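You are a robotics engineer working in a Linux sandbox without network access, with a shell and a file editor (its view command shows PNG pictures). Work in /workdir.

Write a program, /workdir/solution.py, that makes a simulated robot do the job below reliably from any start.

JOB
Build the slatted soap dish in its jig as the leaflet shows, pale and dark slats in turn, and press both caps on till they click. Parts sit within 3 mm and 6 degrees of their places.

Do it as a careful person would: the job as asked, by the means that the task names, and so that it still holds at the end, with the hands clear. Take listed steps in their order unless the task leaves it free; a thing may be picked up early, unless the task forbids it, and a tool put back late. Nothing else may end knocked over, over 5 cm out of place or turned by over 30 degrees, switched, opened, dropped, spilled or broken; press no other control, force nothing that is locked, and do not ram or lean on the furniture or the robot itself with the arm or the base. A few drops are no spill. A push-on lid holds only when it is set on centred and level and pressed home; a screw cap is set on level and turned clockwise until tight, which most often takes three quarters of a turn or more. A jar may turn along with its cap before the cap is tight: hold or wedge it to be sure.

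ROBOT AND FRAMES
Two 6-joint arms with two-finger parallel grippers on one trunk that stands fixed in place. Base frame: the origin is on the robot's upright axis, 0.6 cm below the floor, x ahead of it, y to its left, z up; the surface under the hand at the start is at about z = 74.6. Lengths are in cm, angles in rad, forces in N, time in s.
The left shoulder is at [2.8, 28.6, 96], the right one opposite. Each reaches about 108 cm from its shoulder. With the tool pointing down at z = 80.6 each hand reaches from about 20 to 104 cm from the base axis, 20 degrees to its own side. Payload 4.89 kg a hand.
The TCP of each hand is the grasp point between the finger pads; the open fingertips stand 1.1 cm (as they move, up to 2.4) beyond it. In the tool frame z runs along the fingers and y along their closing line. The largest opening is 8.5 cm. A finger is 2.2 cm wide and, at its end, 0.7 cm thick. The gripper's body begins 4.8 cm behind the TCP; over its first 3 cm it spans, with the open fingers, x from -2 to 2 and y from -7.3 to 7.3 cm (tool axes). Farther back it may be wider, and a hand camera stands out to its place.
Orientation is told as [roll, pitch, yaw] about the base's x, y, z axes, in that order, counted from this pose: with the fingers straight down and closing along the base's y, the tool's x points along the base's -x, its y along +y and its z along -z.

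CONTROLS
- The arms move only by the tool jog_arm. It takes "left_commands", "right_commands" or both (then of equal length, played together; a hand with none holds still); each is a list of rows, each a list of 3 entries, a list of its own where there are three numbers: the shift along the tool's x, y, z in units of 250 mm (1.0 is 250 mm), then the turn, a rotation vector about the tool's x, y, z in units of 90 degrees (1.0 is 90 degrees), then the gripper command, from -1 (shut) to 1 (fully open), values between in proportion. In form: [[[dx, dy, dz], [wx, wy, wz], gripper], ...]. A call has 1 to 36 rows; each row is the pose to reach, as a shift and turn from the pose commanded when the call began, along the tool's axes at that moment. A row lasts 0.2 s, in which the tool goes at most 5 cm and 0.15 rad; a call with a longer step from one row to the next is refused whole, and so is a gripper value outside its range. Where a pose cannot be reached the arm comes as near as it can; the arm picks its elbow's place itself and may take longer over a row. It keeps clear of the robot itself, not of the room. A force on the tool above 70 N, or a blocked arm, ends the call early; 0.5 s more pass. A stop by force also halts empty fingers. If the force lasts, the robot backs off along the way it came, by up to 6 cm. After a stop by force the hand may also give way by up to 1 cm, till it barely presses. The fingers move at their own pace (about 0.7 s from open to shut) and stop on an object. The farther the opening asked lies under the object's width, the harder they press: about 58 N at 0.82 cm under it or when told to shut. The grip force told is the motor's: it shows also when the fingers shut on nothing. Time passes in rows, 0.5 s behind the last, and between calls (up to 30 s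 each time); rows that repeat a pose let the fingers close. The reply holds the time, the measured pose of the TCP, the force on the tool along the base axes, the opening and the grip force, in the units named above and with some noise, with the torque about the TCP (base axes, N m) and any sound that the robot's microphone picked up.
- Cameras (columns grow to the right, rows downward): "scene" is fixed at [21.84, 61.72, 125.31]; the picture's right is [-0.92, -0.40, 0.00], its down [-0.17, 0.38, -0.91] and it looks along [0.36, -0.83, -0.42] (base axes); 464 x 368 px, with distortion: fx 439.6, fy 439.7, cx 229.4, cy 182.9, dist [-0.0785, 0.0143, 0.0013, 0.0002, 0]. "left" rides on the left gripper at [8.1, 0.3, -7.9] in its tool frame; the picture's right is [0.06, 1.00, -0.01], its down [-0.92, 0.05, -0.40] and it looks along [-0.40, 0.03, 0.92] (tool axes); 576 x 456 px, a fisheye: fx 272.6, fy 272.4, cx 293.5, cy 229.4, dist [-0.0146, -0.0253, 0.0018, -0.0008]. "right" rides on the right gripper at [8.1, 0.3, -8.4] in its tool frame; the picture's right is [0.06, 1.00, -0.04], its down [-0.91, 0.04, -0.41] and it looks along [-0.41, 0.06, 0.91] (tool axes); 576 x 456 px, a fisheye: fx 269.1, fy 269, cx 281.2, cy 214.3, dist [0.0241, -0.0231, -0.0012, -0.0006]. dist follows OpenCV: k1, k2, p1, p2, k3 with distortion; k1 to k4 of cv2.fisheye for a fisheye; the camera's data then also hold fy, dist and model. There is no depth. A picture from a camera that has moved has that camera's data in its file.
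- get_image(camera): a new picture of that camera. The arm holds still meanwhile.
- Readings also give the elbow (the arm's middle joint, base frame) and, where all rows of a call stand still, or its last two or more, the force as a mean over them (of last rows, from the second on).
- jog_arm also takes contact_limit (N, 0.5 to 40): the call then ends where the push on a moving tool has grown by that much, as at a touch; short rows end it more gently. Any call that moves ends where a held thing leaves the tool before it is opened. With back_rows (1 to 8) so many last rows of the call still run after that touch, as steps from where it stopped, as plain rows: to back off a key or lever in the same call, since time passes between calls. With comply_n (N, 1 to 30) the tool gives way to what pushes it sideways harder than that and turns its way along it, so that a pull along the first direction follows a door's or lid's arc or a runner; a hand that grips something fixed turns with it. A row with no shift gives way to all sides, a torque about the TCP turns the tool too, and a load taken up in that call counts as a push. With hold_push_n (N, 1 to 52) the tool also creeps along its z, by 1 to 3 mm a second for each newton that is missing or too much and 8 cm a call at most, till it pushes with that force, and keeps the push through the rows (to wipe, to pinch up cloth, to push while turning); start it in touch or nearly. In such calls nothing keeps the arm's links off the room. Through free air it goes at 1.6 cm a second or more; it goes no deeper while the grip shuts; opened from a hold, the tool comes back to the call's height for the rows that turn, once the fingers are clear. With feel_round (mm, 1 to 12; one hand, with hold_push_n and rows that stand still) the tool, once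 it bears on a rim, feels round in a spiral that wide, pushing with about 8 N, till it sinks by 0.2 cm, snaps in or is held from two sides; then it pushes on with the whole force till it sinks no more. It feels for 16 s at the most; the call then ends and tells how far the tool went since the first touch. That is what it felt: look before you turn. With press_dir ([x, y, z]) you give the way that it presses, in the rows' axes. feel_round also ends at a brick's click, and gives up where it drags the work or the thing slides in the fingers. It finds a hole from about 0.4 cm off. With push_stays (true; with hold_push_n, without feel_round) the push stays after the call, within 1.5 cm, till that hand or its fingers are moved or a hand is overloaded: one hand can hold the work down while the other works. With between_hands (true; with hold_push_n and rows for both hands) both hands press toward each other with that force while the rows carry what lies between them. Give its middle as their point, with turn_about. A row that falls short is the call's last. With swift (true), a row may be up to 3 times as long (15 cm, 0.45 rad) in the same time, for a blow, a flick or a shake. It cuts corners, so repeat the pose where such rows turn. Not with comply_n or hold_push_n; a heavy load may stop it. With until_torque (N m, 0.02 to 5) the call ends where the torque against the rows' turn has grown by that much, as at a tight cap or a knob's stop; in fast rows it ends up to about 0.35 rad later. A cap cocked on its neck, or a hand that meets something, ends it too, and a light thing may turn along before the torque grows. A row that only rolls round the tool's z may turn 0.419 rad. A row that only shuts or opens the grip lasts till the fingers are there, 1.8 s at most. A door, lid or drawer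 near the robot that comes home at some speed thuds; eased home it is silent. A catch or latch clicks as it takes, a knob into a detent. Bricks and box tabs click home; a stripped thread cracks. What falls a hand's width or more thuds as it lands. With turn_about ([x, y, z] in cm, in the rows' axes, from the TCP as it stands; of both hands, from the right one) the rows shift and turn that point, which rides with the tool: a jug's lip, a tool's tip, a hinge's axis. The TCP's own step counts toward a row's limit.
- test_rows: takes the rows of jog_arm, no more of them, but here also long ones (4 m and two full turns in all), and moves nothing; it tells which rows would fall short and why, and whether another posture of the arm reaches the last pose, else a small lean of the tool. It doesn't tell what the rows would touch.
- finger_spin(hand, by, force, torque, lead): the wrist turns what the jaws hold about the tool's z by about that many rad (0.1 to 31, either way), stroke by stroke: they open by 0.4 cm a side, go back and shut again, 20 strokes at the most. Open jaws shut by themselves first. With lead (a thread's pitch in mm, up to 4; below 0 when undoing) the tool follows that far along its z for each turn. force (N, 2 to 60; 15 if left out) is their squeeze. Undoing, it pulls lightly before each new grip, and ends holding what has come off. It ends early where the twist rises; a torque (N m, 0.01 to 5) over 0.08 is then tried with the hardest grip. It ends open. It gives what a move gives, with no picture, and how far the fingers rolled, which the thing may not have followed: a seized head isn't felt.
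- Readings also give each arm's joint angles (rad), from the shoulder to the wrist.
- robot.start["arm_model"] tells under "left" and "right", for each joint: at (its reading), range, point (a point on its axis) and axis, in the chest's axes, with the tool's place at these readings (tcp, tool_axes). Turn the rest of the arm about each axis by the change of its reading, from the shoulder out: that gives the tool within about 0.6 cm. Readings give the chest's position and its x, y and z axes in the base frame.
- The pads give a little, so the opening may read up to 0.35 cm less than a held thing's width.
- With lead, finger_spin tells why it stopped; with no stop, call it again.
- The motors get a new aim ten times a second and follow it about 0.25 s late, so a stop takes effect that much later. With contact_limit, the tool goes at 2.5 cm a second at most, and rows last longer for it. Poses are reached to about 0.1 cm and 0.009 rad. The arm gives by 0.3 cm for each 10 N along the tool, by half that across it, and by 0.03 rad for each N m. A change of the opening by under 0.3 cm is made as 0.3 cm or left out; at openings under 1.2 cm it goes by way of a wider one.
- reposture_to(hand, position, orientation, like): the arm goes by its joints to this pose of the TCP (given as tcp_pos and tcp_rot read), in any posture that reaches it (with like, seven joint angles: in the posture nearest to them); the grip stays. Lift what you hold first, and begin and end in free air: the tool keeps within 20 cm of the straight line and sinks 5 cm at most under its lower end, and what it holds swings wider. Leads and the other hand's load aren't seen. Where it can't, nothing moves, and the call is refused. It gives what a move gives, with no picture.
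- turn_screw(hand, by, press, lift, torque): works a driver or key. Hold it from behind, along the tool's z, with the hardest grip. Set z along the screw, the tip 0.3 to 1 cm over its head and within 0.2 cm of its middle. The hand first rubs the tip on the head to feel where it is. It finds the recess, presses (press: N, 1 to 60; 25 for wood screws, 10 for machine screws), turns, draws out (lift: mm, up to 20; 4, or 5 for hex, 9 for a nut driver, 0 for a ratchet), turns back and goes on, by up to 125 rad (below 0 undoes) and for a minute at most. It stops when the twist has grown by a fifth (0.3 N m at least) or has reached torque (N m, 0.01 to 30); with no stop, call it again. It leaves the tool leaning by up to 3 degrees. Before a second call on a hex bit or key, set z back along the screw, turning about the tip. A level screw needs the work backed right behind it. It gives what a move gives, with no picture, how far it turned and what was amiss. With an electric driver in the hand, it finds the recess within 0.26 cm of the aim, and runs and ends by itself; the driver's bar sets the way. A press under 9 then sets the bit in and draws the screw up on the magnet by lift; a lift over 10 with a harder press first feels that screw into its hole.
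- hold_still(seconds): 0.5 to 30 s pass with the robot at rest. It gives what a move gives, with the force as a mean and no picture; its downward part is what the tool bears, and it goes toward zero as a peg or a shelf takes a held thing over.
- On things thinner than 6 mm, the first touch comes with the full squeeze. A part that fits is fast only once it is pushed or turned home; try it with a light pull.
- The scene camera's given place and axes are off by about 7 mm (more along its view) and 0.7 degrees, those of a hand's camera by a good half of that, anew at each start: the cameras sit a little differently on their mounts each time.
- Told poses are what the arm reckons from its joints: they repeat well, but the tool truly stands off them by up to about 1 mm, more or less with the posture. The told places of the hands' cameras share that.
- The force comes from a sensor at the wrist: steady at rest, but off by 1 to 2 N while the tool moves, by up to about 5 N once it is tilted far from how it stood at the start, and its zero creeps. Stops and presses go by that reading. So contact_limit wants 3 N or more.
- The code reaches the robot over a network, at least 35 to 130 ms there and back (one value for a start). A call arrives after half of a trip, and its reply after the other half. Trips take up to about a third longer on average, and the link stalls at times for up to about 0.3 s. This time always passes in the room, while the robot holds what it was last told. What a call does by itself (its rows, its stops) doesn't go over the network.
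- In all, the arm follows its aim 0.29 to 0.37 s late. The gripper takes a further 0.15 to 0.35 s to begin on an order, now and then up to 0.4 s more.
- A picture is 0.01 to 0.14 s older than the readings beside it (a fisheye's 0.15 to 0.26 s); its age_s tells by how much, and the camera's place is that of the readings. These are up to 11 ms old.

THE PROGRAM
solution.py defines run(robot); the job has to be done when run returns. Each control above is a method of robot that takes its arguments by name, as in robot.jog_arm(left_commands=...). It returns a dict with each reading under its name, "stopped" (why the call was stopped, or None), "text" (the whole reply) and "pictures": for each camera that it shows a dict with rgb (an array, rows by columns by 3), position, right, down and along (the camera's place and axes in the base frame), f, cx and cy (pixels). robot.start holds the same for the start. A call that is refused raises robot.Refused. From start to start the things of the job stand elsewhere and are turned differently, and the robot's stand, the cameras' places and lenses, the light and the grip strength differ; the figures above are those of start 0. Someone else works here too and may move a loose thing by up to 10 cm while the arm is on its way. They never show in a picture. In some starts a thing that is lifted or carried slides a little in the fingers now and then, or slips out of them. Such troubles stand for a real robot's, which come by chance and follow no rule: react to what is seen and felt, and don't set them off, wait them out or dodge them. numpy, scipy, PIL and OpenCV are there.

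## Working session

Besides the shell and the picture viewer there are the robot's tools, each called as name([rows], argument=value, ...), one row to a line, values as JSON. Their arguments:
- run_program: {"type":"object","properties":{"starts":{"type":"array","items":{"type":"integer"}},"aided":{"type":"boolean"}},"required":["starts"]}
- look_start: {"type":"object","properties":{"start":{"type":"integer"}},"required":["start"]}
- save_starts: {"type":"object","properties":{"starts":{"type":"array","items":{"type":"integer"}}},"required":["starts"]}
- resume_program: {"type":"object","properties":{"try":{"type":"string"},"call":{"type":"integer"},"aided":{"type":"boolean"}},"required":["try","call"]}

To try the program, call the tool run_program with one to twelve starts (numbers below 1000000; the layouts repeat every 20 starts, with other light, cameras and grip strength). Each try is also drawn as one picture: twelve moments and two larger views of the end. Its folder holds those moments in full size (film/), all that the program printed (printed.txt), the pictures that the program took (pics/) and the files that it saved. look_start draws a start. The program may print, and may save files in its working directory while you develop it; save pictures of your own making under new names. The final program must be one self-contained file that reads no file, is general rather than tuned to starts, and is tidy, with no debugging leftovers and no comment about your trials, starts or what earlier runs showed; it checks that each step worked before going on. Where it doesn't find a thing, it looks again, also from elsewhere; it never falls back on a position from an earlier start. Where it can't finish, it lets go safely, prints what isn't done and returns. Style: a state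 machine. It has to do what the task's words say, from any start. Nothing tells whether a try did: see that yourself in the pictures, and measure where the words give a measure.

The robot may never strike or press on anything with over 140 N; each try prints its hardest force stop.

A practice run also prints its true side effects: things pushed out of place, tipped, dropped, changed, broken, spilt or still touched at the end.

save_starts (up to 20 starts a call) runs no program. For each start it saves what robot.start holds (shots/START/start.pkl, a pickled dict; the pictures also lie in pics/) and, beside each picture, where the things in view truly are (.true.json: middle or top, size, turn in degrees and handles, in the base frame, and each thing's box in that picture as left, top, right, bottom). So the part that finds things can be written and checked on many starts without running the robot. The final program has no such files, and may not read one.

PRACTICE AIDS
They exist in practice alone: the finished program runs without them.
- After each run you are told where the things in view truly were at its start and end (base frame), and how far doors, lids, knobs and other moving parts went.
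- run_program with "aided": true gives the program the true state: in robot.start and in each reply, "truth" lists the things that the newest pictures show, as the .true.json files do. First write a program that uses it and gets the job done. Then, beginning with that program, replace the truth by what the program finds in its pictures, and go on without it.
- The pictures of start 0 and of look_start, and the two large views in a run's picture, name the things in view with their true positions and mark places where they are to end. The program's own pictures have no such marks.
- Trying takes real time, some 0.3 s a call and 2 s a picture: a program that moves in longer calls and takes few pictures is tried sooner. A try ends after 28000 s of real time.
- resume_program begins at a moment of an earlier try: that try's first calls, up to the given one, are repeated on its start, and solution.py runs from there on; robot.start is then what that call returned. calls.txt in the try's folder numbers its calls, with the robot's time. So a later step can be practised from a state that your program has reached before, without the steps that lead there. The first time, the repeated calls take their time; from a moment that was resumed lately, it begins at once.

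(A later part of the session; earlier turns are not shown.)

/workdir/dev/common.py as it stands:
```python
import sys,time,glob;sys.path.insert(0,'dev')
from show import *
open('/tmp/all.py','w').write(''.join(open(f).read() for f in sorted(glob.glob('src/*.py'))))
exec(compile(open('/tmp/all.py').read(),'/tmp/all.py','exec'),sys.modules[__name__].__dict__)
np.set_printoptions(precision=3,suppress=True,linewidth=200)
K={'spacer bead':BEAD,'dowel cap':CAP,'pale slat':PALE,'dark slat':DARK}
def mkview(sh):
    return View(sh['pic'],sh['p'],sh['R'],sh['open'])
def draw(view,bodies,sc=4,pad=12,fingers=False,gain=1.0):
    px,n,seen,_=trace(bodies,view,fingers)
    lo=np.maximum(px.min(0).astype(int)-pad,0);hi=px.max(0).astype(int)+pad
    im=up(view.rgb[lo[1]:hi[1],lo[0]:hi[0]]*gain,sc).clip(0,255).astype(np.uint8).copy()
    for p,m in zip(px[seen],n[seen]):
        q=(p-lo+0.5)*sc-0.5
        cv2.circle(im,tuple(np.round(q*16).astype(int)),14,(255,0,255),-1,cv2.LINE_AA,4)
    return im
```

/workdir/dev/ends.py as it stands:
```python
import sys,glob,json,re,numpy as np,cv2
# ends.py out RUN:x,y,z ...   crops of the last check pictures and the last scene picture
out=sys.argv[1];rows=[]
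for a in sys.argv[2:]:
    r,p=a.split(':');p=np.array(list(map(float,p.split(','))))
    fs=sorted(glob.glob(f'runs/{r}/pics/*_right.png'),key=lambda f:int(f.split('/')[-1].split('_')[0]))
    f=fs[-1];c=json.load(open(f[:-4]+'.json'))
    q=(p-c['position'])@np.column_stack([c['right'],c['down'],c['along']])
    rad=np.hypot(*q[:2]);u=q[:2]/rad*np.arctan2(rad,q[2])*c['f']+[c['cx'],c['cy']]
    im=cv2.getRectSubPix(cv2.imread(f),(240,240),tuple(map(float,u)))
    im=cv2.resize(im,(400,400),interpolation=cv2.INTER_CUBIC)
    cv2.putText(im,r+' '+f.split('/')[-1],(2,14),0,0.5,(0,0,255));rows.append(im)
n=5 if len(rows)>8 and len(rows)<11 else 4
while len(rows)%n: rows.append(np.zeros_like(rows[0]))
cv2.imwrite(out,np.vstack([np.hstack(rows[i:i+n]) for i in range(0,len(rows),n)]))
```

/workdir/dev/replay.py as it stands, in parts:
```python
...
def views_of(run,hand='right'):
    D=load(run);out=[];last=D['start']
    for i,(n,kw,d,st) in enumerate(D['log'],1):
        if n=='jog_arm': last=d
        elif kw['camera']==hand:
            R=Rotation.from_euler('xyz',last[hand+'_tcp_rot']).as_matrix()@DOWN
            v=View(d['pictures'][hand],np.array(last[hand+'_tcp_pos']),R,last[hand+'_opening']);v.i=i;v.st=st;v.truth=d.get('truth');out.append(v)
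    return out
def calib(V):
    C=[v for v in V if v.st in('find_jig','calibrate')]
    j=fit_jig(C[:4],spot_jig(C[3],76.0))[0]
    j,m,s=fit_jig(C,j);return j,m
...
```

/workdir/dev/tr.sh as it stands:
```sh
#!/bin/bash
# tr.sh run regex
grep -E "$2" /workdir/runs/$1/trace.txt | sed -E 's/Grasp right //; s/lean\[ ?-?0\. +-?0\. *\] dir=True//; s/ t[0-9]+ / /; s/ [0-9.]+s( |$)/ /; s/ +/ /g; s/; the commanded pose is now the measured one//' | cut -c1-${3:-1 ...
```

```bash
cd /workdir; ls /tmp/*.pkl dev/*.pkl runs/013_start100/*.pkl 2>/dev/null; cat dev/replay.py
```

```text
/tmp/set_011_start20.pkl
/tmp/set_011_start21.pkl
/tmp/set_011_start22.pkl
/tmp/set_011_start24.pkl
/tmp/set_011_start33.pkl
/tmp/set_011_start36.pkl
/tmp/set_012_start103.pkl
/tmp/set_012_start106.pkl
/tmp/set_012_start107.pkl
/tmp/set_012_start110.pkl
/tmp/set_012_start116.pkl
/tmp/set_012_start117.pkl
/tmp/set_013_start100.pkl
/tmp/set_013_start105.pkl
/tmp/set_013_start113.pkl
/tmp/set_013_start126.pkl
dev/cal.pkl
dev/cal7.pkl
runs/013_start100/log.pkl
from common import *
def views_of(run,hand='right'):
    D=load(run);out=[];last=D['start']
    for i,(n,kw,d,st) in enumerate(D['log'],1):
        if n=='jog_arm': last=d
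        elif kw['camera']==hand:
            R=Rotation.from_euler('xyz',last[hand+'_tcp_rot']).as_matrix()@DOWN
            v=View(d['pictures'][hand],np.array(last[hand+'_tcp_pos']),R,last[hand+'_opening']);v.i=i;v.st=st;v.truth=d.get('truth');out.append(v)
    return out
def calib(V):
    C=[v for v in V if v.st in('find_jig','calibrate')]
    j=fit_jig(C[:4],spot_jig(C[3],76.0))[0]
    j,m,s=fit_jig(C,j);return j,m
class Stop(BaseException): pass
def replay(run,upto=10**9):
    """the job of a run, as it stood before call upto+1, rebuilt in today's classes"""
    import types,io,contextlib
    D=load(run);src=open(f'runs/{run}/solution.py').read().split('# ---- dev harness')[0]
    M=types.ModuleType('old');sys.modules['old']=M;exec(src,M.__dict__)
    class Fake:
        start=D['start'];i=0
        class Refused(Exception): pass
        def nxt(s,**kw):
            if s.i>=min(upto,len(D['log'])): raise Stop
            s.i+=1;return D['log'][s.i-1][2]
        jog_arm=get_image=nxt
    job=M.Job(Fake())
    try:
        with contextlib.redirect_stdout(io.StringIO()): job.run()
    except Stop: pass
    job.robot=job.right.robot=job.left.robot=None
    import common
    class U(pickle.Unpickler):
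        def find_class(s,m,n): return getattr(common,n) if m=='old' else super().find_class(m,n)
    return U(io.BytesIO(pickle.dumps(job))).load()
def parts(job):
    for p in job.bench.parts: print('  ',p.kind,p.pos.round(1),job.jig.local(p.pos).round(1),round(np.degrees(bearing(p.rot[:,0]))),round(np.degrees(p.tilt)))
def step_at(run,i):
    import re
    L=[(int(m.group(1)),int(m.group(2))) for m in (re.match(r'#(\d+) t\d+ s(\d+) ',l) for l in open(f'runs/{run}/trace.txt')) if m]
    return [s for n,s in L if n<=i][-1]
```

```bash
cd /workdir; python dev/t21.py s 012_start106 012_start107 013_start100 013_start105 013_start113 013_start126 | cut -c1-130; cat > dev/t28.py <<'E'
from replay import *
for r in (146,148,152,153,155,158):
    V=views_of(f'014_start{r}');j,m=calib(V)
    t=[t['centre'] for v in V[:12] for t in v.truth if 'dowelled' in t['name']][0]
    print(r,j.pos.round(2),round(j.scale,3),t)
E
python dev/t28.py; for r in 146 148 152 153 155 158; do dev/tr.sh 014_start$r calibrate 60; done
```

```text
012_start106 n 5 mean [-0.01 -0.   -0.02] sd [0.05 0.03 0.03] 0.73s
012_start107 242 pale slat [-18.7 -17.5   0.2] [ 0.01  0.11 -0.09] tilt 9/9 
012_start107 n 4 mean [ 0.    0.13 -0.07] sd [0.04 0.06 0.03] 0.71s
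013_start100 371 dark slat->pale slat [-6.6  5.   1.1] [ 0.02 -0.01 -0.09] tilt 90/90 
013_start100 387 dark slat->pale slat [-6.6  5.   1.1] [ 0.02 -0.   -0.1 ] tilt 90/90 
013_start100 391 dark slat->pale slat [-17.5 -26.    0.5] [-0.   -0.01 -0.1 ] tilt 11/9 
013_start100 497 dark slat not spotted [-6.6  5.   1.1] 90
013_start100 512 dark slat->pale slat [-6.6  5.   1.1] [-0.02 -0.02 -0.1 ] tilt 90/90 
013_start100 538 dark slat->pale slat [-6.4  5.   1.1] [-0.06  0.02 -0.11] tilt 90/90 
013_start100 561 dark slat->pale slat [-6.4  5.   1.1] [-0.05 -0.01 -0.06] tilt 90/90 
013_start100 585 dark slat->pale slat [-6.4  5.   1.1] [-0.01  0.01 -0.05] tilt 90/90 
013_start100 766 dark slat->pale slat [-8.  12.1  0.6] [ 0.03 -0.11 -0.09] tilt 10/0 
013_start100 822 dark slat->pale slat [ 6.1 18.   0.6] [-0.02 -0.04 -0.14] tilt 7/0 
013_start100 838 dark slat->pale slat [10.1 16.   0.6] [ 0.07 -0.02 -0.11] tilt 5/0 
013_start100 854 dark slat not spotted [ 8.  22.   0.6] 0
013_start100 n 52 mean [ 0.01 -0.03 -0.08] sd [0.04 0.03 0.05] 0.77s
013_start105 385 pale slat [-4.4 -1.1  1.4] [-0.01  0.07 -0.07] tilt 10/10 
013_start105 n 14 mean [0.03 0.03 0.06] sd [0.03 0.03 0.06] 0.72s
013_start113 161 pale slat not spotted [-2.1 -3.4  2. ] 174
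013_start113 208 pale slat [-3.9 -3.4  1. ] [-0.01 -0.05 -0.05] tilt 90/90 
013_start113 231 pale slat [-3.9 -3.4  1. ] [ 0.   -0.04 -0.04] tilt 90/90 
013_start113 235 pale slat [-3.9 -3.4  1. ] [ 0.01 -0.04 -0.03] tilt 90/90 
013_start113 389 pale slat [-3.9 -3.4  1. ] [-0.   -0.05 -0.07] tilt 90/90 
013_start113 n 10 mean [-0.02 -0.06 -0.05] sd [0.04 0.02 0.03] 0.84s
013_start126 n 28 mean [ 0.  -0.   0.1] sd [0.03 0.03 0.03] 0.71s
146 [ 82.33 -21.5   74.64] 0.994 [82.3, -21.5, 79.9]
148 [ 75.31 -25.47  75.77] 0.983 [75.3, -25.5, 81.1]
152 [ 83.25 -14.71  75.45] 0.972 [83.3, -14.7, 80.6]
153 [ 65.25 -25.13  75.55] 0.975 [65.3, -25.0, 80.8]
155 [ 73.94 -10.98  74.5 ] 0.941 [73.9, -11.1, 79.5]
158 [76.91 -5.29 74.88] 0.966 [76.9, -5.3, 80.1]
#10 s1 calibrate->SEARCH jig[ 82.33 -21.5 ] [-0.01 0.02 -0.0
#10 s1 calibrate->SEARCH jig[ 75.31 -25.47] [0. 0.01 0.01 0.
#10 s1 calibrate->SEARCH jig[ 83.25 -14.71] [-0.01 -0.01 -0.
#10 s1 calibrate->SEARCH jig[ 65.25 -25.13] [ 0. 0.01 -0. 0.
#10 s1 calibrate->SEARCH jig[ 73.94 -10.98] [-0.03 -0.02 -0.
#10 s1 calibrate->SEARCH jig[76.91 -5.29] [-0.01 0. -0.02 -0
```

run_program(starts=[213,303,306,307,308,310,312,313,315,316,317,318])

```text
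start 213: the program ran to its end; ended at 738 s after 426 calls; force stops 0; side effects: none; picture: runs/016_start213/film.png
truly, at the start (base frame, cm): spacer bead middle [54.1, -37.4, 76.1], turned 151.0 degrees; spacer bead middle [73.6, -18.5, 76.1], turned -32.0 degrees; pale slat middle [64.6, -53.6, 76.1], turned 1.0 degrees; spacer bead middle [57.9, -38.3, 76.1], turned 61.0 degrees; spacer bead middle [55.6, -4.0, 76.1], turned 98.0 degrees; dark slat middle [48.9, -55.3, 76.1], turned -88.0 degrees; spacer bead middle [54.2, 12.8, 76.1], turned 70.0 degrees; spacer bead middle [59.0, -20.2, 76.1], turned -103.0 degrees; pale slat middle [50.1, -37.2, 76.1], turned -101.0 degrees; spacer bead middle [50.5, -9.7, 76.1], turned 42.0 degrees; spacer bead middle [65.0, -6.4, 76.1], turned 128.0 degrees; dark slat middle [66.8, -35.0, 76.1], turned 39.0 degrees; dowel cap middle [57.6, 2.1, 76.3], turned -56.0 degrees; dowel cap middle [69.0, -28.2, 76.3], turned 119.0 degrees; dowelled slat middle [65.3, -25.0, 80.8], turned -92.0 degrees; soap dish work board middle [65.3, -25.0, 75.8], turned -92.0 degrees
truly, at the end (base frame, cm): spacer bead middle [65.2, -29.0, 79.5], turned 157.0 degrees; spacer bead middle [65.2, -29.0, 77.6], turned -21.0 degrees; pale slat middle [65.3, -25.2, 82.2], turned 88.0 degrees; spacer bead middle [65.5, -21.2, 79.5], turned 67.0 degrees; spacer bead middle [65.5, -21.3, 83.1], turned 96.0 degrees; dark slat middle [65.3, -25.2, 84.0], turned -92.0 degrees; spacer bead middle [65.1, -29.0, 83.1], turned 66.0 degrees; spacer bead middle [65.5, -21.2, 77.6], turned -72.0 degrees; pale slat middle [65.3, -25.1, 78.5], turned -92.0 degrees; spacer bead middle [65.2, -29.0, 81.3], turned 39.0 degrees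; spacer bead middle [65.5, -21.3, 81.3], turned 125.0 degrees; dark slat middle [65.4, -25.2, 80.4], turned 88.0 degrees; dowel cap middle [65.5, -21.2, 85.4], turned -58.0 degrees; dowel cap middle [65.2, -29.0, 85.4], turned 116.0 degrees; dowelled slat middle [65.3, -25.1, 80.8], turned -92.0 degrees
step 1: bead in place
step 2: bead in place
step 3: pale slat in place
step 4: bead in place
step 5: bead in place
step 6: dark slat in place
step 7: bead in place
step 8: bead in place
step 9: pale slat in place
step 10: bead in place
step 11: bead in place
step 12: dark slat in place
step 13: cap in place
step 14: cap in place
Not done: the bead of step 1 is no longer seen in its place; the bead of step 2 is no longer seen in its place; the bead of step 5 is no longer seen in its place; the bead of step 7 is no longer seen in its place; the bead of step 8 is no longer seen in its place

start 303: the program ran to its end; ended at 969 s after 590 calls; force stops 0; side effects: none; picture: runs/016_start303/film.png
truly, at the start (base frame, cm): spacer bead middle [65.8, 31.8, 74.4], turned -150.0 degrees; spacer bead middle [85.5, -3.0, 74.4], turned -168.0 degrees; pale slat middle [72.8, -29.1, 74.4], turned 47.0 degrees; spacer bead middle [62.3, 3.4, 74.4], turned -85.0 degrees; spacer bead middle [61.9, -1.1, 74.4], turned 178.0 degrees; dark slat middle [57.2, -12.3, 74.4], turned -173.0 degrees; spacer bead middle [57.3, -8.7, 74.4], turned -92.0 degrees; spacer bead middle [76.4, 33.2, 74.4], turned -168.0 degrees; pale slat middle [82.5, -14.5, 74.4], turned 16.0 degrees; spacer bead middle [81.1, -2.9, 74.4], turned 114.0 degrees; spacer bead middle [80.9, 13.4, 74.4], turned 24.0 degrees; dark slat middle [82.0, -23.9, 74.4], turned -27.0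 degrees; dowel cap middle [65.9, -2.7, 74.6], turned 8.0 degrees; dowel cap middle [59.7, 32.9, 74.6], turned -21.0 degrees; dowelled slat middle [73.0, -5.3, 79.2], turned -88.0 degrees; soap dish work board middle [73.0, -5.3, 74.2], turned -88.0 degrees
truly, at the end (base frame, cm): spacer bead middle [72.9, -1.5, 81.4], turned -140.0 degrees; pale slat middle [73.1, -5.4, 80.5], turned 92.0 degrees; spacer bead middle [72.9, -1.5, 77.8], turned -82.0 degrees; spacer bead middle [73.3, -9.3, 75.9], turned 177.0 degrees; dark slat middle [73.0, -5.4, 82.4], turned -88.0 degrees; spacer bead middle [72.9, -1.5, 79.6], turned -110.0 degrees; spacer bead middle [73.3, -9.3, 81.4], turned -159.0 degrees; pale slat middle [73.1, -5.4, 76.9], turned 92.0 degrees; spacer bead middle [73.2, -9.3, 79.6], turned 25.0 degrees; dark slat middle [73.1, -5.4, 78.7], turned -88.0 degrees; dowel cap middle [72.9, -1.5, 83.7], turned 67.0 degrees; dowel cap middle [73.2, -9.3, 83.7], turned -19.0 degrees
step 1: bead in place
step 2: bead in place
step 3: pale slat in place
step 4: bead in place
step 5: bead in place
step 6: dark slat in place
step 7, THREAD: stopped in row 4 (right hand): the held thing left the tool; the commanded pose is now the measured one
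step 7, CHECK: the bead is not seen in its place
step 7: bead in place
step 8: bead in place
step 9: pale slat in place
step 10: bead in place
step 11: bead in place
step 12: dark slat in place
step 13, AIM: stopped in row 7 (right hand): the held thing left the tool; the commanded pose is now the measured one
step 13: cap in place
step 14: cap in place
Not done: the bead of step 1 is no longer seen in its place; the bead of step 2 is no longer seen in its place; the bead of step 4 is no longer seen in its place; the bead of step 5 is no longer seen in its place; the bead of step 7 is no longer seen in its place; the bead of step 8 is no longer seen in its place

start 306: the program ran to its end; ended at 836 s after 459 calls; force stops 0; side effects: none; picture: runs/016_start306/film.png
truly, at the start (base frame, cm): spacer bead middle [86.5, -30.8, 75.1], turned 172.0 degrees; spacer bead middle [75.9, -22.6, 75.1], turned 89.0 degrees; pale slat middle [64.7, -34.8, 75.1], turned -95.0 degrees; spacer bead middle [73.9, -28.5, 75.1], turned -177.0 degrees; spacer bead middle [87.7, -19.6, 75.1], turned -51.0 degrees; dark slat middle [68.3, -52.1, 75.1], turned 146.0 degrees; spacer bead middle [86.5, -25.2, 75.1], turned -140.0 degrees; pale slat middle [86.6, -39.3, 75.1], turned 139.0 degrees; spacer bead middle [86.3, 9.1, 75.1], turned -128.0 degrees; spacer bead middle [94.1, -9.4, 75.1], turned 0.0 degrees; dark slat middle [94.4, -50.1, 75.1], turned -122.0 degrees; dowel cap middle [73.7, -16.8, 75.3], turned -37.0 degrees; dowel cap middle [88.7, -10.7, 75.3], turned -7.0 degrees; dowelled slat middle [82.3, -21.5, 79.9], turned -94.0 degrees; soap dish work board middle [82.3, -21.5, 74.8], turned -94.0 degrees
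truly, at the end (base frame, cm): spacer bead middle [82.1, -25.6, 76.6], turned 154.0 degrees; spacer bead middle [82.6, -17.6, 78.5], turned 146.0 degrees; pale slat middle [82.4, -21.6, 81.3], turned -94.0 degrees; spacer bead middle [82.1, -25.5, 80.4], turned 179.0 degrees; spacer bead middle [82.7, -17.6, 76.6], turned -126.0 degrees; dark slat middle [82.3, -21.6, 83.2], turned 86.0 degrees; spacer bead middle [82.1, -25.5, 78.5], turned 142.0 degrees; pale slat middle [82.4, -21.6, 77.6], turned 86.0 degrees; spacer bead middle [82.0, -25.5, 82.3], turned -132.0 degrees; spacer bead middle [82.6, -17.6, 82.3], turned -21.0 degrees; dark slat middle [82.4, -21.6, 79.5], turned -94.0 degrees; dowel cap middle [82.1, -25.5, 84.5], turned 5.0 degrees; dowel cap middle [82.6, -17.6, 84.5], turned -11.0 degrees
step 1: bead in place
step 2: bead in place
step 3: pale slat in place
step 4: bead in place
step 5: bead in place
step 6: dark slat in place
step 7: bead in place
step 8: bead in place
step 9: pale slat in place
step 10: bead in place
step 11: bead in place
step 12: dark slat in place
step 13: cap in place
step 14: cap in place
Not done: the bead of step 1 is no longer seen in its place; the bead of step 2 is no longer seen in its place; the bead of step 4 is no longer seen in its place; the bead of step 5 is no longer seen in its place; the bead of step 7 is no longer seen in its place; the bead of step 8 is no longer seen in its place

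start 307: the program ran to its end; ended at 802 s after 477 calls; force stops 0; side effects: none; picture: runs/016_start307/film.png
truly, at the start (base frame, cm): spacer bead middle [59.3, -9.4, 75.5], turned 75.0 degrees; spacer bead middle [84.5, -18.5, 75.5], turned 25.0 degrees; pale slat middle [59.8, -28.1, 75.5], turned 89.0 degrees; spacer bead middle [62.7, -35.8, 75.5], turned 51.0 degrees; spacer bead middle [74.1, 9.7, 75.5], turned 104.0 degrees; dark slat middle [84.9, -32.4, 75.5], turned -113.0 degrees; spacer bead middle [57.8, -17.5, 75.5], turned -21.0 degrees; spacer bead middle [57.8, 7.2, 75.5], turned -30.0 degrees; pale slat middle [54.0, -42.5, 75.2], turned -58.0 degrees; spacer bead middle [70.0, -9.9, 75.5], turned 112.0 degrees; spacer bead middle [66.8, -10.3, 75.5], turned 24.0 degrees; dark slat middle [75.4, -44.4, 75.5], turned 165.0 degrees; dowel cap middle [77.0, -31.2, 75.7], turned 100.0 degrees; dowel cap middle [60.4, -3.0, 75.7], turned 58.0 degrees; dowelled slat middle [72.9, -25.3, 80.2], turned -91.0 degrees; soap dish work board middle [72.9, -25.3, 75.2], turned -91.0 degrees
truly, at the end (base frame, cm): spacer bead middle [72.9, -29.3, 80.7], turned 65.0 degrees; pale slat middle [73.0, -25.5, 77.9], turned 89.0 degrees; spacer bead middle [73.0, -21.5, 77.0], turned 58.0 degrees; spacer bead middle [72.9, -29.3, 82.5], turned 112.0 degrees; dark slat middle [73.0, -25.5, 79.8], turned -91.0 degrees; spacer bead middle [73.0, -21.5, 80.7], turned -23.0 degrees; spacer bead middle [73.0, -21.5, 82.5], turned -24.0 degrees; pale slat middle [73.0, -25.4, 81.6], turned -91.0 degrees; spacer bead middle [73.0, -21.5, 78.8], turned 158.0 degrees; spacer bead middle [72.9, -29.3, 78.8], turned 23.0 degrees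; dark slat middle [72.9, -25.4, 83.4], turned -91.0 degrees; dowel cap middle [72.9, -29.3, 84.8], turned 24.0 degrees; dowel cap middle [73.0, -21.5, 84.8], turned 58.0 degrees
step 1: bead in place
step 2: bead in place
step 3: pale slat in place
step 4: bead in place
step 5: bead in place
step 6: dark slat in place
step 7: bead in place
step 8: bead in place
step 9, AIM: stopped in row 12 (right hand): the held thing left the tool; the commanded pose is now the measured one
step 9: pale slat in place
step 10, AIM: stopped in row 6 (right hand): the held thing left the tool; the commanded pose is now the measured one
step 10: bead in place
step 11: bead in place
step 12: dark slat in place
step 13: cap in place
step 14: cap in place
Not done: the bead of step 1 is no longer seen in its place; the bead of step 2 is no longer seen in its place; the bead of step 8 is no longer seen in its place

start 308: the program ran to its end; ended at 805 s after 473 calls; force stops 0; side effects: none; picture: runs/016_start308/film.png
truly, at the start (base frame, cm): spacer bead middle [58.4, -13.3, 75.4], turned -123.0 degrees; spacer bead middle [66.0, -19.9, 76.3], turned -81.0 degrees; pale slat middle [74.4, -44.1, 76.3], turned 79.0 degrees; spacer bead middle [65.7, -37.6, 76.3], turned 174.0 degrees; spacer bead middle [61.2, -14.2, 76.3], turned -150.0 degrees; dark slat middle [67.0, -26.0, 76.3], turned 144.0 degrees; spacer bead middle [80.5, 9.4, 76.3], turned -61.0 degrees; spacer bead middle [68.7, 10.8, 76.3], turned 8.0 degrees; pale slat middle [68.9, -57.8, 76.3], turned -87.0 degrees; spacer bead middle [84.7, -30.8, 76.3], turned 134.0 degrees; spacer bead middle [72.6, 8.4, 76.3], turned 58.0 degrees; dark slat middle [57.0, -41.5, 76.3], turned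 36.0 degrees; dowel cap middle [91.1, -4.4, 76.5], turned -167.0 degrees; dowel cap middle [56.4, -28.4, 75.6], turned 40.0 degrees; dowelled slat middle [75.3, -25.5, 81.1], turned -97.0 degrees; soap dish work board middle [75.3, -25.5, 76.0], turned -97.0 degrees
truly, at the end (base frame, cm): spacer bead middle [75.9, -21.6, 83.4], turned 154.0 degrees; spacer bead middle [75.0, -29.3, 77.9], turned -84.0 degrees; pale slat middle [75.4, -25.4, 78.8], turned 83.0 degrees; spacer bead middle [75.9, -21.5, 79.7], turned 167.0 degrees; spacer bead middle [75.0, -29.3, 79.7], turned 158.0 degrees; dark slat middle [75.4, -25.4, 80.6], turned -97.0 degrees; spacer bead middle [75.0, -29.2, 83.4], turned -69.0 degrees; spacer bead middle [74.9, -29.2, 81.5], turned 2.0 degrees; pale slat middle [75.4, -25.3, 82.5], turned -97.0 degrees; spacer bead middle [75.9, -21.5, 77.9], turned 126.0 degrees; spacer bead middle [75.9, -21.5, 81.5], turned 53.0 degrees; dark slat middle [75.4, -25.5, 84.3], turned 83.0 degrees; dowel cap middle [74.9, -29.3, 85.6], turned -173.0 degrees; dowel cap middle [75.9, -21.5, 85.6], turned -41.0 degrees
step 1: bead in place
step 2: bead in place
step 3: pale slat in place
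step 4: bead in place
step 5: bead in place
step 6: dark slat in place
step 7: bead in place
step 8: bead in place
step 9: pale slat in place
step 10: bead in place
step 11: bead in place
step 12: dark slat in place
step 13: cap in place
step 14, GRASP: the cap is no longer where it was
step 14: cap in place
Not done: the bead of step 1 is no longer seen in its place; the bead of step 2 is no longer seen in its place

start 310: the program ran to its end; ended at 778 s after 454 calls; force stops 0; side effects: none; picture: runs/016_start310/film.png
truly, at the start (base frame, cm): spacer bead middle [62.7, -28.8, 74.8], turned -103.0 degrees; spacer bead middle [71.2, 9.2, 74.8], turned 109.0 degrees; pale slat middle [82.8, -26.3, 74.8], turned 80.0 degrees; spacer bead middle [81.2, -11.7, 74.8], turned -12.0 degrees; spacer bead middle [67.7, -31.5, 74.8], turned 32.0 degrees; dark slat middle [60.1, -50.3, 74.8], turned 154.0 degrees; spacer bead middle [83.2, 9.8, 74.8], turned 81.0 degrees; spacer bead middle [66.5, 8.3, 74.8], turned -170.0 degrees; pale slat middle [84.8, -43.3, 74.8], turned 142.0 degrees; spacer bead middle [69.1, -16.4, 74.8], turned 138.0 degrees; spacer bead middle [81.0, 6.7, 74.8], turned 89.0 degrees; dark slat middle [73.8, -46.4, 74.8], turned -35.0 degrees; dowel cap middle [64.1, -9.1, 75.0], turned 81.0 degrees; dowel cap middle [78.9, -1.2, 75.0], turned 104.0 degrees; dowelled slat middle [77.6, -26.7, 79.5], turned -96.0 degrees; soap dish work board middle [77.6, -26.7, 74.5], turned -96.0 degrees
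truly, at the end (base frame, cm): spacer bead middle [77.3, -30.5, 78.1], turned -110.0 degrees; spacer bead middle [77.2, -30.5, 79.9], turned 104.0 degrees; pale slat middle [77.7, -26.8, 80.8], turned 84.0 degrees; spacer bead middle [78.0, -23.0, 76.3], turned 21.0 degrees; dark slat middle [77.6, -26.7, 82.6], turned -96.0 degrees; spacer bead middle [77.3, -30.5, 81.7], turned 74.0 degrees; spacer bead middle [78.1, -22.9, 81.7], turned -175.0 degrees; pale slat middle [77.6, -26.8, 77.2], turned 84.0 degrees; spacer bead middle [77.3, -30.5, 76.3], turned 134.0 degrees; spacer bead middle [78.0, -23.0, 79.9], turned 82.0 degrees; dark slat middle [77.7, -26.8, 79.0], turned -96.0 degrees; dowel cap middle [78.0, -22.9, 83.9], turned 75.0 degrees; dowel cap middle [77.2, -30.5, 83.9], turned 98.0 degrees
step 1: bead in place
step 2: bead in place
step 3: pale slat in place
step 4: bead in place
step 5: bead in place
step 6: dark slat in place
step 7: bead in place
step 8: bead in place
step 9: pale slat in place
step 10: bead in place
step 11: bead in place
step 12: dark slat in place
step 13: cap in place
step 14: cap in place
Not done: the bead of step 1 is no longer seen in its place; the bead of step 2 is no longer seen in its place; the bead of step 5 is no longer seen in its place; the bead of step 7 is no longer seen in its place; the bead of step 8 is no longer seen in its place

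start 312: the program ran to its end; ended at 1074 s after 620 calls; force stops 0; side effects: none; picture: runs/016_start312/film.png
truly, at the start (base frame, cm): spacer bead middle [82.6, 12.9, 75.9], turned 89.0 degrees; spacer bead middle [86.9, -30.5, 75.9], turned -101.0 degrees; pale slat middle [74.8, -21.4, 75.9], turned 104.0 degrees; spacer bead middle [69.6, -20.2, 75.9], turned 106.0 degrees; spacer bead middle [69.2, 1.4, 75.9], turned -122.0 degrees; dark slat middle [71.8, -44.6, 75.9], turned -76.0 degrees; spacer bead middle [78.0, 9.3, 75.9], turned 51.0 degrees; spacer bead middle [80.4, 15.7, 75.9], turned -114.0 degrees; pale slat middle [97.5, -40.3, 75.9], turned 83.0 degrees; spacer bead middle [65.5, -24.5, 75.0], turned 147.0 degrees; spacer bead middle [82.8, -2.2, 75.9], turned 132.0 degrees; dark slat middle [96.4, -25.5, 75.9], turned 80.0 degrees; dowel cap middle [93.1, -7.5, 76.1], turned -100.0 degrees; dowel cap middle [66.4, -0.3, 76.1], turned -112.0 degrees; dowelled slat middle [83.3, -14.7, 80.6], turned -83.0 degrees
truly, at the end (base frame, cm): spacer bead middle [82.9, -10.7, 82.9], turned 96.0 degrees; spacer bead middle [82.9, -10.8, 79.2], turned 124.0 degrees; pale slat middle [83.2, -14.6, 78.3], turned 97.0 degrees; spacer bead middle [83.7, -18.5, 77.4], turned 120.0 degrees; spacer bead middle [83.7, -18.5, 79.2], turned -85.0 degrees; dark slat middle [83.3, -14.6, 80.1], turned -84.0 degrees; spacer bead middle [82.8, -10.8, 81.1], turned 90.0 degrees; spacer bead middle [83.7, -18.5, 82.9], turned -106.0 degrees; pale slat middle [83.4, -14.7, 82.0], turned 97.0 degrees; spacer bead middle [83.8, -18.5, 81.1], turned -132.0 degrees; dark slat middle [83.3, -14.6, 83.8], turned 96.0 degrees; dowel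 cap middle [83.8, -18.5, 85.1], turned -62.0 degrees; dowel cap middle [82.9, -10.8, 85.1], turned -105.0 degrees
step 1: bead in place
step 2, GRASP: the bead is no longer where it was
step 2: bead in place
step 3: pale slat in place
step 4, AIM: stopped in row 5 (right hand): the held thing left the tool; the commanded pose is now the measured one
step 4: bead in place
step 5: bead in place
step 6: dark slat in place
step 7: bead in place
step 8: bead in place
step 9: pale slat in place
step 10: bead in place
step 11: bead in place
step 12: dark slat in place
step 13: cap in place
step 14, AIM: stopped in row 12 (right hand): the held thing left the tool; the commanded pose is now the measured one
step 14: cap in place
Not done: the bead of step 1 is no longer seen in its place; the bead of step 2 is no longer seen in its place; the bead of step 5 is no longer seen in its place

start 313: the program ran to its end; ended at 807 s after 466 calls; force stops 0; side effects: none; picture: runs/016_start313/film.png
truly, at the start (base frame, cm): spacer bead middle [54.1, -37.4, 76.1], turned 151.0 degrees; spacer bead middle [73.6, -18.5, 76.1], turned -32.0 degrees; pale slat middle [64.6, -53.6, 76.1], turned 1.0 degrees; spacer bead middle [57.9, -38.3, 76.1], turned 61.0 degrees; spacer bead middle [55.6, -4.0, 76.1], turned 98.0 degrees; dark slat middle [48.9, -55.3, 76.1], turned -88.0 degrees; spacer bead middle [54.2, 12.8, 76.1], turned 70.0 degrees; spacer bead middle [59.0, -20.2, 76.1], turned -103.0 degrees; pale slat middle [50.1, -37.2, 76.1], turned -101.0 degrees; spacer bead middle [50.5, -9.7, 76.1], turned 42.0 degrees; spacer bead middle [65.0, -6.4, 76.1], turned 128.0 degrees; dark slat middle [66.8, -35.0, 76.1], turned 39.0 degrees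; dowel cap middle [57.6, 2.1, 76.3], turned -56.0 degrees; dowel cap middle [69.0, -28.2, 76.3], turned 119.0 degrees; dowelled slat middle [65.3, -25.0, 80.8], turned -92.0 degrees; soap dish work board middle [65.3, -25.0, 75.8], turned -92.0 degrees
truly, at the end (base frame, cm): spacer bead middle [65.5, -21.2, 81.3], turned 108.0 degrees; pale slat middle [65.4, -25.2, 78.5], turned 88.0 degrees; spacer bead middle [65.5, -21.2, 79.5], turned 28.0 degrees; spacer bead middle [65.5, -21.2, 83.1], turned 97.0 degrees; dark slat middle [65.4, -25.2, 80.4], turned -92.0 degrees; spacer bead middle [65.2, -28.9, 83.1], turned 67.0 degrees; spacer bead middle [65.5, -21.2, 77.6], turned -75.0 degrees; pale slat middle [65.3, -25.1, 82.2], turned -92.0 degrees; spacer bead middle [65.2, -29.0, 81.3], turned 35.0 degrees; spacer bead middle [65.2, -29.0, 79.5], turned 125.0 degrees; dark slat middle [65.3, -25.1, 84.0], turned 88.0 degrees; dowel cap middle [65.5, -21.2, 85.4], turned -65.0 degrees; dowel cap middle [65.2, -29.0, 85.4], turned 116.0 degrees; dowelled slat middle [65.3, -25.1, 80.8], turned -92.0 degrees
step 1: bead in place
step 2: bead in place
step 3: pale slat in place
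step 4: bead in place
step 5: bead in place
step 6: dark slat in place
step 7: bead in place
step 8: bead in place
step 9: pale slat in place
step 10: bead in place
step 11: bead in place
step 12: dark slat in place
step 13, AIM: stopped in row 6 (right hand): the held thing left the tool; the commanded pose is now the measured one
step 13: cap in place
step 14: cap in place
Not done: the bead of step 1 is no longer seen in its place; the bead of step 2 is no longer seen in its place; the bead of step 5 is no longer seen in its place; the bead of step 7 is no longer seen in its place; the bead of step 8 is no longer seen in its place

start 315: the program ran to its end; ended at 781 s after 450 calls; force stops 0; side effects: none; picture: runs/016_start315/film.png
truly, at the start (base frame, cm): spacer bead middle [65.5, -1.8, 74.9], turned 50.0 degrees; spacer bead middle [66.0, 22.9, 74.9], turned 83.0 degrees; pale slat middle [65.0, -39.1, 74.9], turned 126.0 degrees; spacer bead middle [68.3, 13.3, 74.9], turned 165.0 degrees; spacer bead middle [61.0, 10.4, 74.9], turned -143.0 degrees; dark slat middle [84.0, -9.5, 74.9], turned -36.0 degrees; spacer bead middle [73.2, 0.3, 74.9], turned 1.0 degrees; spacer bead middle [59.3, -5.6, 74.9], turned -26.0 degrees; pale slat middle [87.8, -24.3, 74.9], turned 75.0 degrees; spacer bead middle [73.8, 13.8, 74.9], turned 41.0 degrees; spacer bead middle [77.4, -4.4, 74.9], turned 83.0 degrees; dark slat middle [84.9, -39.3, 74.9], turned 138.0 degrees; dowel cap middle [85.3, 6.9, 75.1], turned -103.0 degrees; dowel cap middle [65.9, -6.5, 75.1], turned -161.0 degrees; dowelled slat middle [73.9, -11.1, 79.5], turned -87.0 degrees; soap dish work board middle [73.9, -11.1, 74.6], turned -87.0 degrees
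truly, at the end (base frame, cm): spacer bead middle [74.2, -14.7, 76.4], turned 66.0 degrees; spacer bead middle [73.7, -7.3, 81.6], turned 85.0 degrees; pale slat middle [73.9, -11.1, 80.8], turned 93.0 degrees; spacer bead middle [74.1, -14.8, 78.1], turned 169.0 degrees; spacer bead middle [74.1, -14.7, 79.9], turned -140.0 degrees; dark slat middle [73.9, -11.0, 79.0], turned -87.0 degrees; spacer bead middle [73.7, -7.2, 76.4], turned -23.0 degrees; spacer bead middle [73.7, -7.3, 78.1], turned -13.0 degrees; pale slat middle [73.9, -11.0, 77.2], turned 93.0 degrees; spacer bead middle [73.7, -7.3, 79.9], turned 40.0 degrees; spacer bead middle [74.2, -14.7, 81.6], turned -21.0 degrees; dark slat middle [73.9, -11.1, 82.5], turned 93.0 degrees; dowel cap middle [74.2, -14.8, 83.8], turned -100.0 degrees; dowel cap middle [73.8, -7.3, 83.8], turned -98.0 degrees
step 1: bead in place
step 2: bead in place
step 3: pale slat in place
step 4: bead in place
step 5: bead in place
step 6: dark slat in place
step 7: bead in place
step 8: bead in place
step 9: pale slat in place
step 10: bead in place
step 11: bead in place
step 12: dark slat in place
step 13: cap in place
step 14: cap in place
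Not done: the bead of step 1 is no longer seen in its place; the bead of step 2 is no longer seen in its place; the bead of step 4 is no longer seen in its place; the bead of step 5 is no longer seen in its place; the bead of step 7 is no longer seen in its place; the bead of step 8 is no longer seen in its place; the bead of step 10 is no longer seen in its place; the bead of step 11 is no longer seen in its place

start 316: the program ran to its end; ended at 1094 s after 620 calls; force stops 0; side effects: none; picture: runs/016_start316/film.png
truly, at the start (base frame, cm): spacer bead middle [92.6, -13.0, 75.4], turned 85.0 degrees; spacer bead middle [64.6, -28.3, 74.6], turned -96.0 degrees; pale slat middle [91.9, -23.0, 75.4], turned -168.0 degrees; spacer bead middle [82.2, 17.9, 75.4], turned 88.0 degrees; spacer bead middle [95.6, 13.4, 75.4], turned -5.0 degrees; dark slat middle [97.5, -34.1, 75.4], turned 105.0 degrees; spacer bead middle [90.2, 5.1, 75.4], turned -103.0 degrees; spacer bead middle [77.7, 22.9, 75.4], turned 167.0 degrees; pale slat middle [72.6, -9.0, 75.4], turned 106.0 degrees; spacer bead middle [64.4, -3.4, 74.6], turned -48.0 degrees; spacer bead middle [92.9, 20.4, 75.4], turned 137.0 degrees; dark slat middle [66.1, -42.1, 75.1], turned 106.0 degrees; dowel cap middle [77.5, 15.2, 75.6], turned 179.0 degrees; dowel cap middle [86.2, 20.8, 75.6], turned 150.0 degrees; dowelled slat middle [83.3, -14.3, 80.0], turned -89.0 degrees; soap dish work board middle [83.3, -14.3, 75.2], turned -89.0 degrees
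truly, at the end (base frame, cm): pale slat middle [83.4, -14.3, 81.3], turned -89.0 degrees; spacer bead middle [83.4, -18.0, 82.2], turned 24.0 degrees; dark slat middle [83.4, -14.3, 79.5], turned 91.0 degrees; pale slat middle [83.4, -14.3, 77.8], turned 91.0 degrees; dark slat middle [83.4, -14.3, 83.0], turned 91.0 degrees; dowel cap middle [83.3, -10.5, 84.3], turned 178.0 degrees; dowel cap middle [83.4, -18.0, 84.3], turned 152.0 degrees
step 1: bead in place
step 2: bead in place
step 3: pale slat in place
step 4: bead in place
step 5: bead in place
step 6: dark slat in place
step 7: bead in place
step 8: bead in place
step 9: pale slat in place
step 10: bead in place
step 11: bead in place
step 12: dark slat in place
step 13: cap in place
step 14, GRASP: the hand came down on something
step 14: cap in place
Not done: the bead of step 1 is no longer seen in its place; the bead of step 2 is no longer seen in its place; the bead of step 7 is no longer seen in its place; the bead of step 8 is no longer seen in its place

start 317: the program ran to its end; ended at 781 s after 483 calls; force stops 0; side effects: none; picture: runs/016_start317/film.png
truly, at the start (base frame, cm): spacer bead middle [60.3, 10.6, 75.1], turned -104.0 degrees; spacer bead middle [77.4, 1.4, 75.1], turned 145.0 degrees; pale slat middle [79.8, -19.5, 75.2], turned -75.0 degrees; spacer bead middle [54.2, 29.0, 75.1], turned 144.0 degrees; spacer bead middle [66.2, 7.6, 75.1], turned -51.0 degrees; dark slat middle [57.9, -31.6, 75.2], turned 107.0 degrees; spacer bead middle [63.8, 16.8, 75.1], turned 162.0 degrees; spacer bead middle [65.8, 34.0, 75.1], turned -59.0 degrees; pale slat middle [72.8, -9.2, 75.2], turned -81.0 degrees; spacer bead middle [51.6, 25.1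, 75.1], turned -125.0 degrees; spacer bead middle [52.9, 19.1, 75.1], turned 106.0 degrees; dark slat middle [52.8, -3.3, 75.2], turned 94.0 degrees; dowel cap middle [65.7, 13.7, 75.3], turned 95.0 degrees; dowel cap middle [52.6, 13.5, 75.3], turned 169.0 degrees; dowelled slat middle [67.9, -3.4, 79.8], turned -86.0 degrees; soap dish work board middle [67.9, -3.4, 74.9], turned -86.0 degrees
truly, at the end (base frame, cm): spacer bead middle [67.8, 0.5, 78.5], turned -106.0 degrees; spacer bead middle [68.2, -7.2, 76.6], turned 164.0 degrees; pale slat middle [68.0, -3.3, 77.6], turned -87.0 degrees; spacer bead middle [67.8, 0.6, 82.1], turned 149.0 degrees; spacer bead middle [67.7, 0.6, 76.6], turned -18.0 degrees; dark slat middle [68.0, -3.3, 83.0], turned 94.0 degrees; spacer bead middle [68.3, -7.2, 78.5], turned 159.0 degrees; spacer bead middle [68.3, -7.2, 82.1], turned -33.0 degrees; pale slat middle [68.1, -3.4, 81.2], turned -86.0 degrees; spacer bead middle [68.3, -7.1, 80.3], turned -121.0 degrees; spacer bead middle [67.8, 0.5, 80.3], turned 117.0 degrees; dark slat middle [68.0, -3.4, 79.4], turned 93.0 degrees; dowel cap middle [67.7, 0.6, 84.3], turned 99.0 degrees; dowel cap middle [68.2, -7.2, 84.3], turned 172.0 degrees
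step 1: bead in place
step 2: bead in place
step 3: pale slat in place
step 4: bead in place
step 5: bead in place
step 6: dark slat in place
step 7: bead in place
step 8: bead in place
step 9: pale slat in place
step 10: bead in place
step 11, SET_DOWN: stopped in row 5 (right hand): the held thing left the tool; the commanded pose is now the measured one
step 11: bead in place
step 12: dark slat in place
step 13: cap in place
step 14: cap in place
Not done: the bead of step 1 is no longer seen in its place; the bead of step 2 is no longer seen in its place; the bead of step 5 is no longer seen in its place; the bead of step 7 is no longer seen in its place; the bead of step 8 is no longer seen in its place

start 318: the program ran to its end; ended at 861 s after 470 calls; force stops 0; side effects: none; picture: runs/016_start318/film.png
truly, at the start (base frame, cm): spacer bead middle [61.4, -21.9, 74.5], turned 90.0 degrees; spacer bead middle [86.7, 13.0, 75.3], turned 92.0 degrees; pale slat middle [66.5, -18.8, 75.4], turned 115.0 degrees; spacer bead middle [59.9, 14.2, 75.3], turned -42.0 degrees; spacer bead middle [60.5, 21.9, 75.3], turned -75.0 degrees; dark slat middle [75.2, -27.1, 75.4], turned 11.0 degrees; spacer bead middle [72.6, -12.9, 75.3], turned 3.0 degrees; spacer bead middle [65.4, 4.9, 75.3], turned -153.0 degrees; pale slat middle [66.6, -35.9, 75.4], turned -88.0 degrees; spacer bead middle [68.2, 20.8, 75.3], turned 53.0 degrees; spacer bead middle [62.3, -5.3, 75.3], turned -44.0 degrees; dark slat middle [92.1, -14.5, 75.4], turned 101.0 degrees; dowel cap middle [55.4, 15.9, 74.7], turned -149.0 degrees; dowel cap middle [91.5, -5.4, 75.6], turned -108.0 degrees; dowelled slat middle [76.9, -5.3, 80.1], turned -83.0 degrees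; soap dish work board middle [76.9, -5.3, 75.1], turned -83.0 degrees
truly, at the end (base frame, cm): spacer bead middle [76.5, -1.4, 82.3], turned -174.0 degrees; spacer bead middle [77.4, -9.1, 82.3], turned 116.0 degrees; pale slat middle [76.9, -5.2, 77.8], turned 97.0 degrees; spacer bead middle [77.3, -9.1, 78.7], turned -35.0 degrees; spacer bead middle [77.4, -9.1, 80.5], turned -67.0 degrees; dark slat middle [76.9, -5.3, 79.6], turned 97.0 degrees; spacer bead middle [76.4, -1.4, 76.9], turned 56.0 degrees; spacer bead middle [77.4, -9.1, 76.9], turned -152.0 degrees; pale slat middle [76.9, -5.2, 81.4], turned -83.0 degrees; spacer bead middle [76.5, -1.4, 80.5], turned 59.0 degrees; spacer bead middle [76.4, -1.4, 78.7], turned -37.0 degrees; dark slat middle [76.9, -5.3, 83.2], turned 97.0 degrees; dowel cap middle [76.5, -1.4, 84.5], turned -68.0 degrees; dowel cap middle [77.4, -9.1, 84.5], turned -102.0 degrees
step 1: bead in place
step 2: bead in place
step 3: pale slat in place
step 4: bead in place
step 5: bead in place
step 6: dark slat in place
step 7: bead in place
step 8: bead in place
step 9: pale slat in place
step 10: bead in place
step 11: bead in place
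step 12: dark slat in place
step 13: cap in place
step 14: cap in place
Not done: the bead of step 1 is no longer seen in its place; the bead of step 2 is no longer seen in its place; the bead of step 5 is no longer seen in its place; the bead of step 7 is no longer seen in its place; the bead of step 8 is no longer seen in its place
```

```bash
cd /workdir; sed -i 's/(240,240)/(200,200)/' dev/ends.py; python dev/ends.py v/ends16.png 016_start213:65.3,-25.1,81 016_start303:73.1,-5.4,79 016_start306:82.4,-21.6,80 016_start307:73,-25.4,80 016_start308:75.4,-25.4,81 016_start310:77.6,-26.8,79.5 016_start312:83.3,-14.6,80.5 016_start313:65.3,-25.1,81 016_start315:73.9,-11,79.5 016_start316:83.4,-14.3,80 016_start317:68,-3.3,80 016_start318:76.9,-5.3,80
```

```text
(no output)
```

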